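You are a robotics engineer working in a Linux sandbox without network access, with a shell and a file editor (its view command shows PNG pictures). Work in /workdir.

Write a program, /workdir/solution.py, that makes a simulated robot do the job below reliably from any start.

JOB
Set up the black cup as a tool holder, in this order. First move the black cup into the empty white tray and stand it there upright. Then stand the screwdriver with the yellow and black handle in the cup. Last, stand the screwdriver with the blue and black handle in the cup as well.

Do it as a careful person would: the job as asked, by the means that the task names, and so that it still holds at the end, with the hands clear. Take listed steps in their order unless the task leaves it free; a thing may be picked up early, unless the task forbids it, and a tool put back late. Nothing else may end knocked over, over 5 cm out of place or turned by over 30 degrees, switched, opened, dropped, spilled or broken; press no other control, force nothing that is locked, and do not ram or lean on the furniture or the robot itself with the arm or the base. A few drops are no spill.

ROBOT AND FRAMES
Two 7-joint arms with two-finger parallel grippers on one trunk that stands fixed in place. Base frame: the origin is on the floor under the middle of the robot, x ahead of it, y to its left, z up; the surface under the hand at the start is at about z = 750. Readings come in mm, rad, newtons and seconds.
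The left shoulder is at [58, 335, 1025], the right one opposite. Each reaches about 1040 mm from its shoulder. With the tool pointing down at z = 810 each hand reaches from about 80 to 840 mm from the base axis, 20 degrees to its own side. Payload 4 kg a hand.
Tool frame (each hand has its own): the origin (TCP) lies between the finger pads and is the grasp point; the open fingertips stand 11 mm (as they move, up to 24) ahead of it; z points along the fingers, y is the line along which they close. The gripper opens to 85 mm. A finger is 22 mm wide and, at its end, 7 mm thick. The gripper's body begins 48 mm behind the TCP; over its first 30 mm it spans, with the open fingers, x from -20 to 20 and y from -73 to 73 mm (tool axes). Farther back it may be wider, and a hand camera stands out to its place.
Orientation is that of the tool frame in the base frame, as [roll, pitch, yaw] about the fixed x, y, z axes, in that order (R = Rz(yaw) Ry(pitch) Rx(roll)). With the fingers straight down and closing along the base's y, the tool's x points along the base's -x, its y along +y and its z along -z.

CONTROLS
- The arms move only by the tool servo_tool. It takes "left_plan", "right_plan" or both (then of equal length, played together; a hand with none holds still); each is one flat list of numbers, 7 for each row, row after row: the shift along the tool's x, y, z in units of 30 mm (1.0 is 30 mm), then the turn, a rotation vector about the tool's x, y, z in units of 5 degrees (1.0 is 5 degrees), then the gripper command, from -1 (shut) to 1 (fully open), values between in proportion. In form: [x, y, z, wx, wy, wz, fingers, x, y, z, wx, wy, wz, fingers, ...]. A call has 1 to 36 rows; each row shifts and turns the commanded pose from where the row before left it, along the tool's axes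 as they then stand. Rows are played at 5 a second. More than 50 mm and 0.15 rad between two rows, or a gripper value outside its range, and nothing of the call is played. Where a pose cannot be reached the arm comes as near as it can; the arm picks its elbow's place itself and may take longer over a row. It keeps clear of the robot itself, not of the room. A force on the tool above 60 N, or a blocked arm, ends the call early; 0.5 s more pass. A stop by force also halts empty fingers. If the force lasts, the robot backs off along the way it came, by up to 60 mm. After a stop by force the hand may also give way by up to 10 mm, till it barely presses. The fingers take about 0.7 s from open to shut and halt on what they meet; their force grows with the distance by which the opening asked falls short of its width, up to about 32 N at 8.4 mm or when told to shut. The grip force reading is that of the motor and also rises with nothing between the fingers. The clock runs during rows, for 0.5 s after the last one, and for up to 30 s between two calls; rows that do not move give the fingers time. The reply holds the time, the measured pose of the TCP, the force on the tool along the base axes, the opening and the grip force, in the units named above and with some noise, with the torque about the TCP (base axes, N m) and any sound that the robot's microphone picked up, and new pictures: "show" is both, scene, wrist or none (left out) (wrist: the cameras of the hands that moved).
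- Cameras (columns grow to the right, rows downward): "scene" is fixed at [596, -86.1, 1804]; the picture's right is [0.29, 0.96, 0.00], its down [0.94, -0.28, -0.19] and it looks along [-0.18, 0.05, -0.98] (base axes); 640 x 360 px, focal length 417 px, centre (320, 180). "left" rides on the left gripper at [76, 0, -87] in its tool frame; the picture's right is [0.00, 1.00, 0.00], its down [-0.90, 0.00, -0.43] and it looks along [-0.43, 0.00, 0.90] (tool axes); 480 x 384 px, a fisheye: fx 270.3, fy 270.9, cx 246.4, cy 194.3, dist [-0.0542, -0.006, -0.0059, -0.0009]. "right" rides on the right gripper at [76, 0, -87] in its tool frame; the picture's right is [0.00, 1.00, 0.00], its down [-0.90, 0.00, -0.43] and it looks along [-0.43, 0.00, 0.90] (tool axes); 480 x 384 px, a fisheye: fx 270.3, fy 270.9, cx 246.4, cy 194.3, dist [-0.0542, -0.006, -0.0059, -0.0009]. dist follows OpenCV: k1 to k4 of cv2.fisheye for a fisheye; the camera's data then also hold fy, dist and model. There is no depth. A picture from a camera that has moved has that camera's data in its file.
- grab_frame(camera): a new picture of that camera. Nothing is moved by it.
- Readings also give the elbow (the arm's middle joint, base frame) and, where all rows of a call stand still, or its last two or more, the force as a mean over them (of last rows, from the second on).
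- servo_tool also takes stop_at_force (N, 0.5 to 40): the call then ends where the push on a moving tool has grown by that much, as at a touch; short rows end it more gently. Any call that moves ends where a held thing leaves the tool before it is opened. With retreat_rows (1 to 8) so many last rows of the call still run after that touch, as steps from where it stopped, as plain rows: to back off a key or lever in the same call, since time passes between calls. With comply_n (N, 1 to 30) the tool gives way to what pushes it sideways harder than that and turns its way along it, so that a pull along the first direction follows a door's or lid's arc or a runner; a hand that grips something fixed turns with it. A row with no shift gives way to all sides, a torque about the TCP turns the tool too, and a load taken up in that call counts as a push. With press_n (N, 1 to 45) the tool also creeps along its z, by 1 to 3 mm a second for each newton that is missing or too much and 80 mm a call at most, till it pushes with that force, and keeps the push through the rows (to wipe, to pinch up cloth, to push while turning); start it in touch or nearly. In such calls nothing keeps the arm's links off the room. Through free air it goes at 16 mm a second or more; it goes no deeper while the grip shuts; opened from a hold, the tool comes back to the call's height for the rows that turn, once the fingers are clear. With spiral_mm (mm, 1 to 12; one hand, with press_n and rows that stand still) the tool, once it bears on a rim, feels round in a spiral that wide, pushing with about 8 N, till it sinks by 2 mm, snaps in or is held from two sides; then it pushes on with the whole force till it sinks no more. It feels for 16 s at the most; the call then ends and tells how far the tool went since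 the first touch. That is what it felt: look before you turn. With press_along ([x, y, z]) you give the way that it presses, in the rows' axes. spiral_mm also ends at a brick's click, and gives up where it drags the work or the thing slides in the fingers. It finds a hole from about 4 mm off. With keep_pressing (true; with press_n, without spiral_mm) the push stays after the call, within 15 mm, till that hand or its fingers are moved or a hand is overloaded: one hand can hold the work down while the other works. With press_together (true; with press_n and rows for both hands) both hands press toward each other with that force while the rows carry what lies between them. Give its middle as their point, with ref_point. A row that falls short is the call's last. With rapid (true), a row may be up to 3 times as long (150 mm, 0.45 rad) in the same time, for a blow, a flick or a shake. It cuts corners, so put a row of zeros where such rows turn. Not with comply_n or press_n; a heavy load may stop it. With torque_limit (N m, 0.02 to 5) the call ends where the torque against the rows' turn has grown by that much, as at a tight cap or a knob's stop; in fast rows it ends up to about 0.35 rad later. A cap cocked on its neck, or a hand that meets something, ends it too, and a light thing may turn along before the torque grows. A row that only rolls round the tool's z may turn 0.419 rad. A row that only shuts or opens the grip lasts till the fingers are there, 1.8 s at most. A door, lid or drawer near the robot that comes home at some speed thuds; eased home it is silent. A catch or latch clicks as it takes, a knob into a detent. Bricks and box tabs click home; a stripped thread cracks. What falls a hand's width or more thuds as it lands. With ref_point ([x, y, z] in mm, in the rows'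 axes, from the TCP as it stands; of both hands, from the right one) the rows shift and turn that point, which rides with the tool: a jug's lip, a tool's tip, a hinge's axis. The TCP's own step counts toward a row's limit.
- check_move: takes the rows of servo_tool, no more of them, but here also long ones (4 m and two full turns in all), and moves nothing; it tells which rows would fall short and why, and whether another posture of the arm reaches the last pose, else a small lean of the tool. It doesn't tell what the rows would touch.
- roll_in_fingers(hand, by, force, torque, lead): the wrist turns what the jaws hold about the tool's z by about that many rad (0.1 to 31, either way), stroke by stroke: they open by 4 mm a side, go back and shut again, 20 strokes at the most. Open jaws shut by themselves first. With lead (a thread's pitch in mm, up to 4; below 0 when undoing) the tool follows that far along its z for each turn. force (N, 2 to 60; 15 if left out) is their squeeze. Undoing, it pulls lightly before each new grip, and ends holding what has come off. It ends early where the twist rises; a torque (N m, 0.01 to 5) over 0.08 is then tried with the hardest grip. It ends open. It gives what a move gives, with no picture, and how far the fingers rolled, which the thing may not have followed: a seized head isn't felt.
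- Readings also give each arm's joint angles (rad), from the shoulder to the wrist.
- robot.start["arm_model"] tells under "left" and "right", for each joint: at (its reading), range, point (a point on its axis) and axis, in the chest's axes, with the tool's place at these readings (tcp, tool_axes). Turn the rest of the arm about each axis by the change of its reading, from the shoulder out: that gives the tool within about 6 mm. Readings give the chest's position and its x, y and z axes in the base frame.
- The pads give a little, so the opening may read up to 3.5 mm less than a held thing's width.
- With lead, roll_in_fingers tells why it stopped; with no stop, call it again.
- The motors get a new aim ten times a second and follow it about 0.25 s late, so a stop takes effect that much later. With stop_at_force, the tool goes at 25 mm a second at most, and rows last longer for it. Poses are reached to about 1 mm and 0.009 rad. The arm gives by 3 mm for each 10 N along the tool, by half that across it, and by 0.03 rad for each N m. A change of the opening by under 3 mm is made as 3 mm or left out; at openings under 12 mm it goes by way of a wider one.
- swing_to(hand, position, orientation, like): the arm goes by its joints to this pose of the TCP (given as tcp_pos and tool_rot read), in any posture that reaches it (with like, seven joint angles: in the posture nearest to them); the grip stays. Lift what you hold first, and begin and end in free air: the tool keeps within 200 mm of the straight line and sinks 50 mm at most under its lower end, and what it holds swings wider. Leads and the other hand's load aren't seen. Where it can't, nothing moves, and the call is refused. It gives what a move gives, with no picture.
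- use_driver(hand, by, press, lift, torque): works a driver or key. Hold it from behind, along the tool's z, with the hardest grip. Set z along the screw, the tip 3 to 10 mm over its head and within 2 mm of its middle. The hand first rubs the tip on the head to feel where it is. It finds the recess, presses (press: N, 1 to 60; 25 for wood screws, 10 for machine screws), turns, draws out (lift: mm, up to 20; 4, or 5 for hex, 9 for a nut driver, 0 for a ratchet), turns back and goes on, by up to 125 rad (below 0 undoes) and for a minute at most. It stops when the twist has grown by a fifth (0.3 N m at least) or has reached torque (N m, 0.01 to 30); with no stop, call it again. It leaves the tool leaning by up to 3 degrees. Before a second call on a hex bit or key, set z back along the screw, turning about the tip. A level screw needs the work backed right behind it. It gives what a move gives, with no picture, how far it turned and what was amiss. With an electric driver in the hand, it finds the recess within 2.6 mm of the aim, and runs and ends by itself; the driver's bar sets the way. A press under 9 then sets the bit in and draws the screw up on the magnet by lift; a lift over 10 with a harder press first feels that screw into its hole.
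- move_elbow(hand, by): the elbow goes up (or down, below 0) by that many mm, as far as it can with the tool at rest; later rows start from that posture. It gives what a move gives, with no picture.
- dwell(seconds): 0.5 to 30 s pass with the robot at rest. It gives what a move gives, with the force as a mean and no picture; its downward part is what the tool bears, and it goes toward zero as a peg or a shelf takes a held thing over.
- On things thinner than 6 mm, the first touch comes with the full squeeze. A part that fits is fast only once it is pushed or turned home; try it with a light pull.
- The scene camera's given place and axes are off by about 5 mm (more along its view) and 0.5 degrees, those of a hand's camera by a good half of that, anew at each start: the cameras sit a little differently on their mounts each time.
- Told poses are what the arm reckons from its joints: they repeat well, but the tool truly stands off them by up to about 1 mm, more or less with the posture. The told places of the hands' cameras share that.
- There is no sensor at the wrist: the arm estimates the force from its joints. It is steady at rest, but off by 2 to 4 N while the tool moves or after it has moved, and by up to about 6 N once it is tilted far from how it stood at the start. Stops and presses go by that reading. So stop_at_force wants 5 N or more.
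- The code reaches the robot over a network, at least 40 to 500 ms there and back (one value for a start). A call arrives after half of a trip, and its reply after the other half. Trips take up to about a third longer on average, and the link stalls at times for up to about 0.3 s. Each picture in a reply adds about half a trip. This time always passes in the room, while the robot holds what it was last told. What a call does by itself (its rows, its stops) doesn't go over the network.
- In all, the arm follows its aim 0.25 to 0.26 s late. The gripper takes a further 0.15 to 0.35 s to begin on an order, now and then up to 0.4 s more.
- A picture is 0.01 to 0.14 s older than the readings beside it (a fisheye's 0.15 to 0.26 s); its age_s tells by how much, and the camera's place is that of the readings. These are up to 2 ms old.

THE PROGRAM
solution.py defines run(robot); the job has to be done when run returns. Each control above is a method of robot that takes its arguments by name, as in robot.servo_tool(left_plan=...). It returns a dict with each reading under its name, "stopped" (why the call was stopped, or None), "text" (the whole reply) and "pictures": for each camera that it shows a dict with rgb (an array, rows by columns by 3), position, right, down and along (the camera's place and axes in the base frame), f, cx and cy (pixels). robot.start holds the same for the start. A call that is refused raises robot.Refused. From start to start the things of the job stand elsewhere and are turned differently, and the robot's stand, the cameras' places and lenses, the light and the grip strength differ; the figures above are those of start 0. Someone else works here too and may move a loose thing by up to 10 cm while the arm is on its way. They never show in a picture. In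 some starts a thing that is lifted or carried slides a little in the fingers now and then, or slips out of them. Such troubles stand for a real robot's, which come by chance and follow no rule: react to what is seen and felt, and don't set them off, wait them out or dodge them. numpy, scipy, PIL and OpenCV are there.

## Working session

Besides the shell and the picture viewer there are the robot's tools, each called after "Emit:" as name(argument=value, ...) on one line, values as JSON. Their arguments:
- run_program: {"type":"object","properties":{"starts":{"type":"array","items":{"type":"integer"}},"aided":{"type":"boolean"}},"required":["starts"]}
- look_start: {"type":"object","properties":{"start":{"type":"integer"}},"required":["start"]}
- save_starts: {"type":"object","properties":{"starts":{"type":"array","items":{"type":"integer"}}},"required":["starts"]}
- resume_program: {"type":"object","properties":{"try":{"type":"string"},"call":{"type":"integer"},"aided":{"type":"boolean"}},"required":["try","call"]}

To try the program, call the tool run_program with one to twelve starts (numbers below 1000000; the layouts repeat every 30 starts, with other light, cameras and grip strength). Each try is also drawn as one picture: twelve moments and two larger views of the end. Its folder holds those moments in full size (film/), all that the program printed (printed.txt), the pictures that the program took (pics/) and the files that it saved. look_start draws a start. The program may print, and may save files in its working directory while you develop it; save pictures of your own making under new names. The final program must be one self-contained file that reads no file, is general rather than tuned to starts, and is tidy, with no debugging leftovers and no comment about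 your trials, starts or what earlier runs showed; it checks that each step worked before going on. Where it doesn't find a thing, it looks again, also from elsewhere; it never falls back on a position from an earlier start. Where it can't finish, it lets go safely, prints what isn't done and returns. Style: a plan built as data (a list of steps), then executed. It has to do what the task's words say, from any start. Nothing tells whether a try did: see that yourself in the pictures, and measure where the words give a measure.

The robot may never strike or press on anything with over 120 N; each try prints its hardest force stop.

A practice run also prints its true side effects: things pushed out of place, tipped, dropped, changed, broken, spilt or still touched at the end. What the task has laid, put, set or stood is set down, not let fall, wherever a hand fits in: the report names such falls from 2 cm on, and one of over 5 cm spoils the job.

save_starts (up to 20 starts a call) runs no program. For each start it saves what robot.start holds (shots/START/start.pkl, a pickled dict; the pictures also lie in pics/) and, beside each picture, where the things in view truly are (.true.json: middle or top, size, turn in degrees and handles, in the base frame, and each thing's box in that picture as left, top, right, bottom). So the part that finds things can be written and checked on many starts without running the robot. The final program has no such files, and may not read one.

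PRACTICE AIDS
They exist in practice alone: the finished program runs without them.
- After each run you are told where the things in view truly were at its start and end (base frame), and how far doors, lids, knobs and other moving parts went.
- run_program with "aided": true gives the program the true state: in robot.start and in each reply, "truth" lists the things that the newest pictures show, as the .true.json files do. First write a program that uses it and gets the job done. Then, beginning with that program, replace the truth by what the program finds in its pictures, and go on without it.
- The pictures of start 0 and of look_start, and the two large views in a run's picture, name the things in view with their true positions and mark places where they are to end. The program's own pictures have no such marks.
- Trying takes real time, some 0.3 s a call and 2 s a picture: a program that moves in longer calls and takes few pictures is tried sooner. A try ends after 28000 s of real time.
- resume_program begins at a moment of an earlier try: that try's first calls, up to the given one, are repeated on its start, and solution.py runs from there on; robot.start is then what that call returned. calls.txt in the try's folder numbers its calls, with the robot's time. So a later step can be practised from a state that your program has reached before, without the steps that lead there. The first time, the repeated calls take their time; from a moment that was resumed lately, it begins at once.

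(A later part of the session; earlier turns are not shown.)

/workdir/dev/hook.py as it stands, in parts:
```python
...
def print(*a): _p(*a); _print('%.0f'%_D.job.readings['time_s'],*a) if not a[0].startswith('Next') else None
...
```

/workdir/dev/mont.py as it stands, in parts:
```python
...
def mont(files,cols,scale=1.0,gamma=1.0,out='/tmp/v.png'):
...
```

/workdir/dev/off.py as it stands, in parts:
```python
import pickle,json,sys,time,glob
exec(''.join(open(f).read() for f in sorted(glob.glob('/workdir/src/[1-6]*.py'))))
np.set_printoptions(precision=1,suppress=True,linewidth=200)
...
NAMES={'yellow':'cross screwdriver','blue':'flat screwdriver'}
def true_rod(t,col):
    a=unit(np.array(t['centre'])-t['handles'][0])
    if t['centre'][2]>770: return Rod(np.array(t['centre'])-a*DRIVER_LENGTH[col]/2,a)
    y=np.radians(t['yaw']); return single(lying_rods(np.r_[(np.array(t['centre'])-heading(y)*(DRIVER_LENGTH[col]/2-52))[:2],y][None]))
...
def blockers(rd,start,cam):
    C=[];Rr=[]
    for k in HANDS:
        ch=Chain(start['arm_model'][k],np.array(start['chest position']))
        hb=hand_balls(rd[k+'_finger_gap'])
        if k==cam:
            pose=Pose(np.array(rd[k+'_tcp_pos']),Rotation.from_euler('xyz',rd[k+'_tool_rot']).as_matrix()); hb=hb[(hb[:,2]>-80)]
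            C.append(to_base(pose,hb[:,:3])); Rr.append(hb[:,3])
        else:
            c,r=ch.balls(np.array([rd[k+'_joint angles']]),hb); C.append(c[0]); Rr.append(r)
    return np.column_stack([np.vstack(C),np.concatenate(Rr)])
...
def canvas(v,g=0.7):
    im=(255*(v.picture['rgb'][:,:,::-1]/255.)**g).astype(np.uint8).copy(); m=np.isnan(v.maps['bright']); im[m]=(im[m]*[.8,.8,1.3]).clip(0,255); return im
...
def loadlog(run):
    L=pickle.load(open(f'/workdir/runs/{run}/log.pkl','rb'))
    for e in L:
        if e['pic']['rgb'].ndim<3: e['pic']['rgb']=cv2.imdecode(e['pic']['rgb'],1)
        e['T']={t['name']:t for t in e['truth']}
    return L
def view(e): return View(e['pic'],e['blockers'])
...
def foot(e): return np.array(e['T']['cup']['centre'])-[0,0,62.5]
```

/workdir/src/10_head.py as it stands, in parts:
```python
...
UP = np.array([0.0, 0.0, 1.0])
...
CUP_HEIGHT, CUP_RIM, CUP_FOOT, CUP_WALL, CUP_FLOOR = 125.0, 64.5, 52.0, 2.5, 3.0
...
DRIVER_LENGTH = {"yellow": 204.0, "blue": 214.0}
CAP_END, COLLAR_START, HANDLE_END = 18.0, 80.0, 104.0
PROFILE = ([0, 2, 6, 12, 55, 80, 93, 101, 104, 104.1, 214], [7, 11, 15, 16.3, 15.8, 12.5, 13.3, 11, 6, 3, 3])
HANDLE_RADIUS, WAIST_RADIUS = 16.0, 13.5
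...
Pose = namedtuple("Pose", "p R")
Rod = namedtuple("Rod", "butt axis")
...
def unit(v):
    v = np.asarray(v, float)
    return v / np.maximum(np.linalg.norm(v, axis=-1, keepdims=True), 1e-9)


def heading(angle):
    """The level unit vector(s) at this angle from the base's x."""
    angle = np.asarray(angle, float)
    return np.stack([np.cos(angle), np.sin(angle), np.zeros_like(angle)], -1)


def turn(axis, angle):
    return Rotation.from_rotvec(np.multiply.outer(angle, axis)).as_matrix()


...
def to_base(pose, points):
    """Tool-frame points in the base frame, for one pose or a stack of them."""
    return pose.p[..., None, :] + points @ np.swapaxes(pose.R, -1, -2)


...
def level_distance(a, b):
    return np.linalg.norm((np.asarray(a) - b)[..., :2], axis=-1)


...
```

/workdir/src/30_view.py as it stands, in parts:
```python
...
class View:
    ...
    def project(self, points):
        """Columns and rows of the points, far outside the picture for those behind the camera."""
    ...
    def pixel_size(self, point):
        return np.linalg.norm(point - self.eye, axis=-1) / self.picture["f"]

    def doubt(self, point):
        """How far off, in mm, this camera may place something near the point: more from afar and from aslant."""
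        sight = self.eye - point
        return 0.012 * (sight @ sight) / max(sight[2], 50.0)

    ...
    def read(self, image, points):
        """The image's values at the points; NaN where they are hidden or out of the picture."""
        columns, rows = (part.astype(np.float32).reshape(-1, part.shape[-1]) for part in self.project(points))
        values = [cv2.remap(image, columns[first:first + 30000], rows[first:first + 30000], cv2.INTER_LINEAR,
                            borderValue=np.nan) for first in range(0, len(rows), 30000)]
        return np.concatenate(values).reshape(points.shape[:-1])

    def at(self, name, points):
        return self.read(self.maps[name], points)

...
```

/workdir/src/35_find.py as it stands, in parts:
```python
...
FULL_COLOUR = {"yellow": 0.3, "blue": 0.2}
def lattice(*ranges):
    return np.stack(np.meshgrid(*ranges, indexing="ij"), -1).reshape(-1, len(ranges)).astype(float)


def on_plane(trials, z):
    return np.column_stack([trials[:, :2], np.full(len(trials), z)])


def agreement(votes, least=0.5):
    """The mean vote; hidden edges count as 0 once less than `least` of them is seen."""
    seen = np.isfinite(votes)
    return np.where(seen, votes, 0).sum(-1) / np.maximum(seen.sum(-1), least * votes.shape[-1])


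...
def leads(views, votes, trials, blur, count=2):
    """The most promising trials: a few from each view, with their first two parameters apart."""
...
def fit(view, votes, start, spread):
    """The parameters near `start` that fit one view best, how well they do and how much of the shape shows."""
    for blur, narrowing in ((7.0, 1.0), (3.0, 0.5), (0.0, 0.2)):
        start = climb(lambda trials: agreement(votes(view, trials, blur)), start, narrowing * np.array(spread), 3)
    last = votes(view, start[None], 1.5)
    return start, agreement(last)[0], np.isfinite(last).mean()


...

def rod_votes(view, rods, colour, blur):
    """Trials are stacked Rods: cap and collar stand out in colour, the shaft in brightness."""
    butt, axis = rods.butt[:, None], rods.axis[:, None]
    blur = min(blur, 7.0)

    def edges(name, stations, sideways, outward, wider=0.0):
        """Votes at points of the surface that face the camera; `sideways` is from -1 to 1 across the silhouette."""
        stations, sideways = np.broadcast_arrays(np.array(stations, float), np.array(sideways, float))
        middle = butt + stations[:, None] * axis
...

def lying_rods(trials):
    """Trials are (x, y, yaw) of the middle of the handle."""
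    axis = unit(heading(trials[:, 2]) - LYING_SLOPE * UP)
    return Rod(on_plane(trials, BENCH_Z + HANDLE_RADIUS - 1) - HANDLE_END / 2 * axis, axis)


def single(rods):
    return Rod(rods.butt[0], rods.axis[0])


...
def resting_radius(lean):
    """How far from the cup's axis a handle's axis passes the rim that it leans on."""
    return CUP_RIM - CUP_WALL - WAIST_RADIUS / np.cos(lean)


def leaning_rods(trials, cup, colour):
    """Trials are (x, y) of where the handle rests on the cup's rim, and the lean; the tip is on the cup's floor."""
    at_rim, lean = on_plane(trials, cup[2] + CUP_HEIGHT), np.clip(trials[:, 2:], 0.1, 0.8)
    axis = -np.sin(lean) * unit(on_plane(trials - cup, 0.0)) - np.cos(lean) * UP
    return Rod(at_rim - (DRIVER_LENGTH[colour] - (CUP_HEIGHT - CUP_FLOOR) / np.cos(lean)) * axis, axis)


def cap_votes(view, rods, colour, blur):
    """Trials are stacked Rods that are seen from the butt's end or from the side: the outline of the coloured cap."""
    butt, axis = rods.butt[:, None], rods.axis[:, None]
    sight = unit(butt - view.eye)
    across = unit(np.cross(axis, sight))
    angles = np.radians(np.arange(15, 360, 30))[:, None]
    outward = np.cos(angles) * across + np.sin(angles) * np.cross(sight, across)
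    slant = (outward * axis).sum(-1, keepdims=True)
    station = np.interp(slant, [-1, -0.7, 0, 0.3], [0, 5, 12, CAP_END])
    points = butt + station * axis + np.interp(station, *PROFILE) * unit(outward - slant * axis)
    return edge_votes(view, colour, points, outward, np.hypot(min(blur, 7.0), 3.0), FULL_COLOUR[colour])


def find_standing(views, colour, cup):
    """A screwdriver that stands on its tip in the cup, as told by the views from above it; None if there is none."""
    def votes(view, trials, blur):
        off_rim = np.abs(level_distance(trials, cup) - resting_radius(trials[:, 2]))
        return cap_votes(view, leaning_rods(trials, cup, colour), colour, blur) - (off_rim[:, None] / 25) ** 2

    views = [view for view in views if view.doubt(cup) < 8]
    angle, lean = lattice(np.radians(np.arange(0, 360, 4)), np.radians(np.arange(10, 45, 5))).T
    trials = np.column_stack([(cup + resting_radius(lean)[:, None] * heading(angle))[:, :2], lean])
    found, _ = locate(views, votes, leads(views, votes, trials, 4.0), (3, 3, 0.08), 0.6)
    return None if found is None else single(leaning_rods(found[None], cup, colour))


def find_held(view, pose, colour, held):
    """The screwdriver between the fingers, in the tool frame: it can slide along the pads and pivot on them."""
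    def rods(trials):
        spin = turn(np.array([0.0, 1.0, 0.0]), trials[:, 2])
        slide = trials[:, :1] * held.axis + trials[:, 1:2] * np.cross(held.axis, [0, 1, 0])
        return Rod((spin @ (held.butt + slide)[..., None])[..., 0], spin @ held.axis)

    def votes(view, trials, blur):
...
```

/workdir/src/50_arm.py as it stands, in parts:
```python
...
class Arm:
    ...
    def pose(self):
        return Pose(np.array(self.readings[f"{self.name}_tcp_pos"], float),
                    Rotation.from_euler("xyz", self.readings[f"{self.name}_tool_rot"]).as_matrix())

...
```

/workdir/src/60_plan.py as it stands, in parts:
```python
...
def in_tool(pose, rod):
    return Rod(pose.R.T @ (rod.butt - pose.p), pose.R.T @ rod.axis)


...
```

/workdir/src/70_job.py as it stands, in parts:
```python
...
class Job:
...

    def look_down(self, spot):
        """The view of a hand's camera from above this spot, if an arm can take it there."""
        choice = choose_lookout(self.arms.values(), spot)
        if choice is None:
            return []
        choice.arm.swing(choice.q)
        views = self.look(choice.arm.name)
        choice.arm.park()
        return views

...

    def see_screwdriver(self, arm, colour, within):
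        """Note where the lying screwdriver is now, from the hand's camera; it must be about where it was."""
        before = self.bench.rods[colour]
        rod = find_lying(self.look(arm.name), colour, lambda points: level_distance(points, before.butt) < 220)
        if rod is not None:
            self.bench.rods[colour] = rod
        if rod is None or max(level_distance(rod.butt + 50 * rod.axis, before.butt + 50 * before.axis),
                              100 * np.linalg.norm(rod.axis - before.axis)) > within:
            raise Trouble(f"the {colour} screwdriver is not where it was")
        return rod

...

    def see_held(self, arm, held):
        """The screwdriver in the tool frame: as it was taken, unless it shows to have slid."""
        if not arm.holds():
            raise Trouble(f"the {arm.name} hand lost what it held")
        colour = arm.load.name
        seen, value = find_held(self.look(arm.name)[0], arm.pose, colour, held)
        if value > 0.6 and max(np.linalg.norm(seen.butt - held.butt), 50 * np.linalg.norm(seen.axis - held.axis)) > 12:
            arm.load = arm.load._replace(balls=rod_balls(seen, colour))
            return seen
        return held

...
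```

```bash
cd /workdir && cp -r src /tmp/src_old && python3 - <<'EOF'
def sub(f,a,b,n=1):
    s=open(f).read(); assert s.count(a)>=1,(f,a); open(f,'w').write(s.replace(a,b) if n==0 else s.replace(a,b,n))
def cut(f,a,b,new):
    s=open(f).read(); i=s.index(a); j=s.index(b,i); open(f,'w').write(s[:i]+new+s[j:])
f='src/35_find.py'
cut(f,'def rod_votes','def lying_rods','''def band_votes(view, rods, colour, blur, border, end):
    """Trials are stacked Rods: the outline of a coloured band that reaches from the black grip to an end of the handle."""
    butt, axis, way = rods.butt[:, None], rods.axis[:, None], np.sign(end - border)
    middle = butt + (border + 7 * way) * axis
    sight, reach = unit(middle - view.eye), np.hypot(min(blur, 7.0), 1.5 * view.pixel_size(middle))
    across = unit(np.cross(axis, sight))
    facing, onward = np.cross(axis, across), way * np.cross(sight, across)

    def surface(station, sideways):
        """Points of the side that faces the camera; `sideways` is from -1 to 1 across the silhouette."""
        station, sideways = (part[..., None] for part in np.broadcast_arrays(station + 0 * reach, sideways))
        return butt + station * axis + np.interp(station, *PROFILE) * (sideways * across + np.sqrt(1 - sideways ** 2) * facing)

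    sides, stations = np.array([-1, 1, -1, 1]), border + way * np.array([5, 5, 9, 9])
    inside = [surface(stations, sides * np.maximum(1 - reach / HANDLE_RADIUS, 0.3))]
    outside = [surface(stations, sides) + (sides * reach)[..., None] * across]

    along = way * reach / np.maximum(np.abs((onward * axis).sum(-1)), 0.3)
    inside.append(surface(border + np.clip(along, -7, 7), [-0.5, 0, 0.5]))
    outside.append(surface(border - along, [-0.5, 0, 0.5]))

    ways, stations = unit(onward + np.array([[-0.6], [0.6]]) * across), np.linspace(border, end, 10)
    slant = (ways * axis).sum(-1, keepdims=True)
    station = stations[(stations * slant + np.interp(stations, *PROFILE) * np.sqrt(1 - slant ** 2)).argmax(-1)][..., None]
    outline = butt + station * axis + np.interp(station, *PROFILE) * unit(ways - slant * axis)
    inside.append(outline - np.minimum(reach, 5)[..., None] * ways)
    outside.append(outline + reach[..., None] * ways)

    inside, outside = (np.maximum(view.at(colour, np.hstack(points)), 0) for points in (inside, outside))
    return np.clip((inside - outside) / FULL_COLOUR[colour], -1, 1)


def handle_votes(view, rods, colour, blur):
    return np.hstack([band_votes(view, rods, colour, blur, *band) for band in ((CAP_END, 0), (COLLAR_START, HANDLE_END))])


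def rod_votes(view, rods, colour, blur):
    """Trials are stacked Rods: the handle's bands stand out in colour, and the shaft in brightness."""
    if blur > 5:
        return handle_votes(view, rods, colour, blur)
    shaft = rods.butt[:, None] + np.linspace(120, DRIVER_LENGTH[colour] - 22, 5)[:, None] * rods.axis[:, None]
    reach = 5 + np.hypot(blur, 1.5 * view.pixel_size(shaft))[..., None]
    across = reach * unit(np.cross(rods.axis[:, None], shaft - view.eye))
    left, middle, right = (view.at("bright", shaft + side * across) for side in (-1, 0, 1))
    line = np.clip((np.abs(2 * middle - left - right) - np.abs(left - right)) / 0.6, 0, 1)
    return np.hstack([handle_votes(view, rods, colour, blur), line])


''')
cut(f,'def cap_votes','def find_standing','')
sub(f,'cap_votes(view, leaning_rods(trials, cup, colour), colour, blur)','handle_votes(view, leaning_rods(trials, cup, colour), colour, blur)')
EOF
cat > /tmp/t13.py <<'EOF'
import sys
src=sys.argv[1]
exec(open('/workdir/dev/off.py').read().replace('/workdir/src',src))
import os
def pose_of(e,k): return Pose(np.array(e['rd'][k+'_tcp_pos']),Rotation.from_euler('xyz',e['rd'][k+'_tool_rot']).as_matrix())
_l=locate
def locate(*a):
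    global VAL; r=_l(*a); VAL=r[1]; return r
R={'close':[],'far':[],'scene':[],'down':[],'held':[],'stand':[],'nostand':[]}
for run in sorted(os.listdir('/workdir/runs')):
    if run[:3] not in('009','010','011'): continue
    L=loadlog(run); seen=set()
    for i,e in enumerate(L):
        if e['tag'] not in('see_screwdriver','survey','look_down','see_held'): continue
        key=(e['tag'],e['cam'],str([e['T'][n]['centre'] for n in NAMES.values() if n in e['T']]),str(np.round(e['pic']['position'],-1)))
        if key in seen: continue
        seen.add(key); v=view(e)
        for col,n in NAMES.items():
            if n not in e['T']: continue
            r=true_rod(e['T'][n],col)
            if e['tag']=='see_held':
                if e['load'][e['cam']][0]!=col: continue
                p=pose_of(e,e['cam']); b=e['load'][e['cam']][1]; ax=unit(b[-1,:3]-b[0,:3]); h=Rod(b[0,:3]-12*ax,ax)
                s,val=find_held(v,p,col,h); t=in_tool(p,r); R['held'].append((val,np.linalg.norm(s.butt+50*s.axis-t.butt-50*t.axis),57*np.linalg.norm(s.axis-t.axis),run,i)); continue
            if e['tag']=='look_down':
                s=find_standing([v],col,foot(e))
                if r.butt[2]>850: R['stand'].append((VAL,np.linalg.norm(s.butt-r.butt) if s else 99,57*np.linalg.norm(s.axis-r.axis) if s else 99,run,i))
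                else: R['nostand'].append((VAL,0,0,run,i))
            if r.butt[2]>800: continue
            if e['tag']=='see_screwdriver' and level_distance(r.butt,e['rd'][e['cam']+'_tcp_pos'])>80: continue
            st=np.r_[(r.butt+52*r.axis)[:2],np.arctan2(r.axis[1],r.axis[0])]
            f,val,sh=fit(v,lambda v,t,b: rod_votes(v,lying_rods(t),col,b),st,(7,7,.1))
            k={'see_screwdriver':'close','look_down':'down'}.get(e['tag'],'scene' if e['cam']=='scene' else 'far')
            if sh>.7 and (k!='far' or np.linalg.norm(v.eye-r.butt)<680): R[k].append((val,level_distance(f,st),57*abs(f[2]-st[2]),run,i))
for k,r in R.items():
    a=np.array([x[:3] for x in r]); print(k,len(r),'value',np.percentile(a[:,0],[0,5,25,50,100])*100,'mm',np.percentile(a[:,1],[50,90,100]),'deg',np.percentile(a[:,2],[50,90,100]),[(x[3][4:],x[4]) for x in sorted(r)[:3]])
EOF
(python3 /tmp/t13.py /tmp/src_old > /tmp/o1 2>&1 &  python3 /tmp/t13.py /workdir/src > /tmp/o2 2>&1; wait); cat /tmp/o1; echo; cat /tmp/o2
```

```text
close 65 value [ 64.6  72.6  82.   85.7 100. ] mm [2.3 4.6 6. ] deg [0.6 1.6 5. ] [('start4', 31), ('start10', 30), ('start18', 29)]
far 56 value [67.6 72.4 82.3 88.6 99.8] mm [ 4.3  8.1 10.7] deg [0.9 1.9 4.2] [('start3', 1), ('start18', 1), ('start2', 1)]
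scene 63 value [ 62.1  77.9  84.2  88.  100. ] mm [ 9.4 16.  19.5] deg [1.1 2.  5. ] [('start12', 0), ('start12', 41), ('start2', 0)]
down 41 value [ 67.6  74.5  85.6  88.7 100. ] mm [ 4.8 10.8 11.8] deg [0.7 3.3 4.1] [('start16', 3), ('start16', 29), ('start16', 15)]
held 60 value [ 38.9  47.7  63.1  70.7 100. ] mm [ 3.9  8.2 18.7] deg [ 3.   7.2 11. ] [('start17', 24), ('start12', 24), ('start11', 18)]
stand 38 value [80.6 82.  83.3 83.3 83.3] mm [ 5.7 12.8 43.6] deg [ 4.2  6.6 31.7] [('start18', 48), ('start18', 81), ('start17', 35)]
nostand 64 value [ 0.   0.   0.   0.  68.8] mm [0. 0. 0.] deg [0. 0. 0.] [('start8', 3), ('start8', 3), ('start8', 20)]

close 66 value [ 2.  71.7 82.1 87.2 99.9] mm [ 2.1  5.  10.5] deg [0.6 1.6 5.8] [('start14', 17), ('start16', 37), ('start4', 31)]
far 56 value [ 71.8  75.1  83.8  89.6 100. ] mm [ 4.8  8.4 11.3] deg [1.  2.  3.8] [('start3', 1), ('start5', 1), ('start10', 1)]
scene 63 value [ 64.4  80.8  83.7  87.7 100. ] mm [ 9.5 15.6 17.8] deg [0.9 2.1 4.6] [('start12', 0), ('start12', 41), ('start10', 52)]
down 43 value [ 80.4  83.7  88.5  95.7 100. ] mm [ 4.3  9.2 11.1] deg [0.6 3.1 3.7] [('start16', 35), ('start18', 41), ('start16', 29)]
held 60 value [41.8 50.3 62.2 68.4 96.4] mm [ 4.1  8.7 10.3] deg [ 2.8  7.6 19.1] [('start11', 18), ('start18', 70), ('start18', 66)]
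stand 38 value [ 0.  56.1 63.8 69.1 83.3] mm [ 3.1  5.7 99. ] deg [ 4.8  5.6 99. ] [('start18', 81), ('start17', 57), ('start17', 35)]
nostand 64 value [0. 0. 0. 0. 0.] mm [0. 0. 0.] deg [0. 0. 0.] [('start8', 3), ('start8', 3), ('start8', 20)]
```

```bash
cd /workdir && cat > /tmp/t14.py <<'EOF'
exec(open('/workdir/dev/off.py').read())
def pose_of(e,k): return Pose(np.array(e['rd'][k+'_tcp_pos']),Rotation.from_euler('xyz',e['rd'][k+'_tool_rot']).as_matrix())
ims=[]
for run,i,col in (('011_start11',18,'yellow'),('011_start18',70,'blue'),('011_start13',18,'yellow'),('011_start18',81,'blue'),('011_start17',57,'yellow'),('011_start13',29,'yellow')):
    e=loadlog(run)[i]; v=view(e); 
    if e['tag']=='see_held':
        p=pose_of(e,e['cam']); b=e['load'][e['cam']][1]; ax=unit(b[-1,:3]-b[0,:3]); h=Rod(b[0,:3]-12*ax,ax); s,val=find_held(v,p,col,h); r=Rod(p.p+p.R@s.butt,p.R@s.axis)
    else:
        r=true_rod(e['T'][NAMES[col]],col); 
        def rods(t): return Rod(r.butt+t[:,:3],unit(r.axis+t[:,3:]))
        f,val,_=fit(v,lambda v,t,b: handle_votes(v,rods(t),col,b),np.zeros(6),(2,2,2,.02,.02,.02)); r=single(rods(f[None]))
    rec=[]; at=v.at; v.at=lambda n,p:(rec.append(p[0]),at(n,p))[1]
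    vo=rod_votes(v,Rod(r.butt[None],r.axis[None]),col,1.5); print(run,i,'%.2f'%val,(vo*10).round()[0])
    im=canvas(v); c=np.array(v.project((r.butt+60*r.axis)[None]))[:,0]; S=1.6 if e['tag']=='see_held' else 4
    M=np.array([[S,0,240-S*c[0]],[0,S,200-S*c[1]]]); im=cv2.warpAffine(im,M,(480,400))
    for k,P in enumerate(rec):
        for a,b in zip(*v.project(P)): cv2.circle(im,(int(S*a+M[0,2]),int(S*b+M[1,2])),2,[(0,0,255),(0,255,0)][k%2] if k<4 else (255,0,255),-1)
    ims.append(im)
mont(ims,3)
EOF
python3 /tmp/t14.py
```

```text
011_start11 18 0.42 [ 0. -0.  0.  4. 10. 10. 10.  0. 10.  4. 10.  3. 10.  1. -1.  2. 10. 10.  0.  0.  0.  2.  0.]
011_start18 70 0.45 [nan nan nan nan  8. 10. 10. -1.  2.  0.  2.  7.  4. 10.  2.  1. 10. 10.  0.  0.  4.  4.  0.]
011_start13 18 0.74 [nan nan nan nan 10. 10. 10. nan nan  4. 10.  9. 10. -1.  0. -0. 10. 10. 10. 10. 10. 10.  5.]
011_start18 81 0.97 [10. 10. 10. 10. 10. 10.  8. 10. 10. 10. 10. 10. 10. 10. 10. 10. 10.  6. 10.  3.  1.  3. 10.]
011_start17 57 0.82 [ 6. 10.  6. 10.  7. 10. 10. 10. 10. 10. 10. 10. 10.  7.  6.  6.  3.  5.  0. 10. 10. 10. 10.]
011_start13 29 0.87 [10. 10. 10. 10.  7. 10. 10. 10. 10. 10. 10. 10.  9.  3.  3.  7. 10.  7.  3.  0.  0.  8.  9.]
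```

View /tmp/v.png

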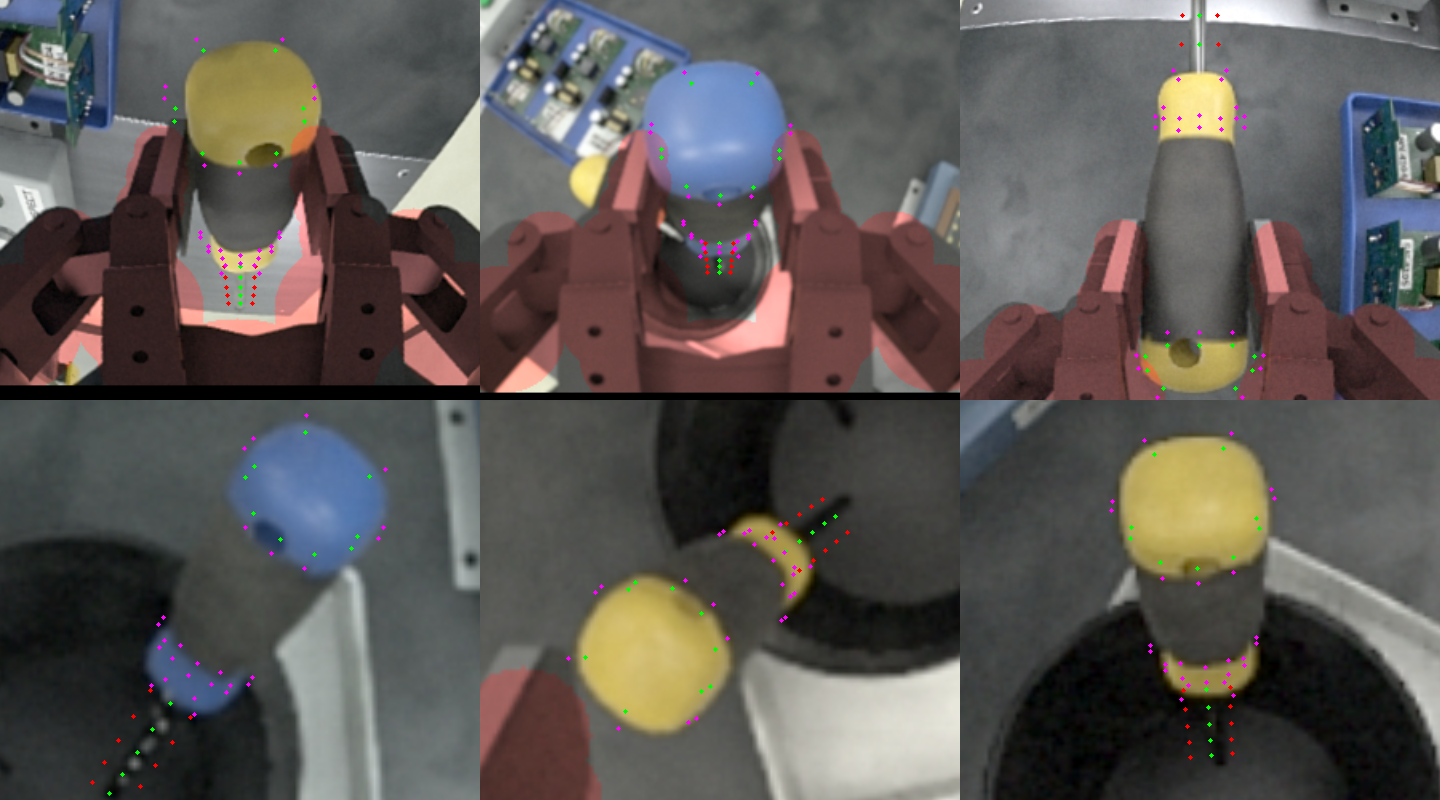

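```bash
cd /workdir && cat > dev/ed.py <<'EOF'
def sub(f,a,b,n=1):
    s=open(f).read(); assert s.count(a)>=1,(f,a); open(f,'w').write(s.replace(a,b) if n==0 else s.replace(a,b,n))
def cut(f,a,b,new):
    s=open(f).read(); i=s.index(a); j=s.index(b,i) if b else len(s); open(f,'w').write(s[:i]+new+s[j:])
EOF
python3 - <<'EOF'
exec(open('/workdir/dev/ed.py').read())
f='src/35_find.py'
sub(f,'np.hypot(min(blur, 7.0), 1.5 * view.pixel_size(middle))','np.hypot(np.clip(blur, 1.5, 7.0), 1.5 * view.pixel_size(middle))')
sub(f,'last = votes(view, start[None], 1.5)','last = votes(view, start[None], 2.0)')
cut(f,'def leaning_rods',None,'''def leaning_rods(trials, cup, colour):
    """Trials are (x, y) of where the handle rests on the cup's rim, the lean, and its turn from straight out."""
    at_rim, lean = on_plane(trials, cup[2] + CUP_HEIGHT), np.clip(trials[:, 2:3], 0.1, 0.8)
    toward = heading(np.arctan2(trials[:, 1] - cup[1], trials[:, 0] - cup[0]) + trials[:, 3])
    axis = -np.sin(lean) * toward - np.cos(lean) * UP
    return Rod(at_rim - (DRIVER_LENGTH[colour] - (CUP_HEIGHT - CUP_FLOOR) / np.cos(lean)) * axis, axis)


def find_standing(views, colour, cup):
    """A screwdriver that stands on its tip in the cup, as told by the views from above it; None if there is none."""
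    def votes(view, trials, blur):
        off_rim = np.abs(level_distance(trials[:, :2], cup[:2]) - resting_radius(trials[:, 2]))
        return handle_votes(view, leaning_rods(trials, cup, colour), colour, blur) - (off_rim[:, None] / 30) ** 2

    views = [view for view in views if view.doubt(cup) < 8]
    angle, lean, skew = lattice(np.radians(np.arange(0, 360, 5)), np.radians([12, 20, 28, 38]), np.arange(-4, 5) / 4).T
    trials = np.column_stack([(cup + resting_radius(lean)[:, None] * heading(angle))[:, :2], lean, skew])
    found, _ = locate(views, votes, leads(views, votes, trials, 4.0), (3, 3, 0.08, 0.2), 0.65)
    return None if found is None else single(leaning_rods(found[None], cup, colour))


def find_held(view, pose, colour, held):
    """The screwdriver between the fingers, in the tool frame, and how well it fits there and where it was taken to be.

    Trials are its slide along itself, its slide across the pads, its pivot on them, and the camera's offset.
    """
    def rods(trials):
        spin = turn(np.array([0.0, 1.0, 0.0]), trials[:, 2])
        pinched = held.butt - np.dot(held.butt, held.axis) * held.axis
        axis = spin @ held.axis
        butt = pinched + trials[:, 1:2] * np.cross(held.axis, [0, 1, 0]) + (np.dot(held.butt, held.axis) + trials[:, :1]) * axis
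        return Rod(butt, axis)

    def votes(view, trials, blur):
        butt, axis = rods(trials)
        butt = butt + np.clip(trials[:, 3:], -5, 5) * [0, 1, 0]
        return rod_votes(view, Rod(to_base(pose, butt), axis @ pose.R.T), colour, np.hypot(blur, 2.0))

    trials = lattice(np.arange(-50, 41, 6), [-6, 0, 6], np.arange(-8, 9) / 10, [0])
    start = trials[agreement(votes(view, trials, 5.0), 0.7).argmax()]
    found, value, _ = fit(view, votes, start, (4, 3, 0.08, 2))
    return single(rods(found[None])), value, fit(view, votes, np.zeros(4), (2, 2, 0.02, 2))[1]
''')
EOF
sed -i 's/s,val=find_held(v,p,col,h); t=in_tool(p,r);/s,val,v0=find_held(v,p,col,h); t=in_tool(p,r); R.setdefault("h0",[]).append((v0,val-v0,0,run,i));/' /tmp/t13.py; python3 /tmp/t13.py /workdir/src
```

```text
close 66 value [  2.4  81.5  86.7  89.6 100. ] mm [ 2.2  4.8 10.7] deg [0.6 1.6 4.5] [('start14', 17), ('start16', 37), ('start4', 31)]
far 56 value [ 74.5  78.1  87.2  91.  100. ] mm [ 4.1  8.2 11.8] deg [0.9 2.3 4.2] [('start3', 1), ('start10', 1), ('start18', 1)]
scene 63 value [ 64.7  81.7  84.2  88.1 100. ] mm [ 9.6 15.7 17.8] deg [1.  2.1 4.9] [('start12', 0), ('start12', 41), ('start10', 52)]
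down 43 value [ 82.2  84.6  89.   97.1 100. ] mm [ 4.7  9.2 11.1] deg [0.7 3.1 3.8] [('start16', 35), ('start16', 29), ('start16', 15)]
held 60 value [ 67.4  75.5  84.5  89.2 100. ] mm [ 4.7  9.7 13.7] deg [ 4.1 15.1 22.5] [('start18', 31), ('start17', 24), ('start18', 30)]
stand 38 value [67.2 67.9 71.9 73.5 83.3] mm [2.9 5.  6.5] deg [4.2 5.5 6.7] [('start18', 81), ('start18', 48), ('start18', 54)]
nostand 64 value [0. 0. 0. 0. 0.] mm [0. 0. 0.] deg [0. 0. 0.] [('start8', 3), ('start8', 3), ('start8', 20)]
h0 60 value [ 28.5  71.   82.2  89.  100. ] mm [0.  0.1 0.6] deg [0. 0. 0.] [('start12', 37), ('start18', 70), ('start4', 32)]
```

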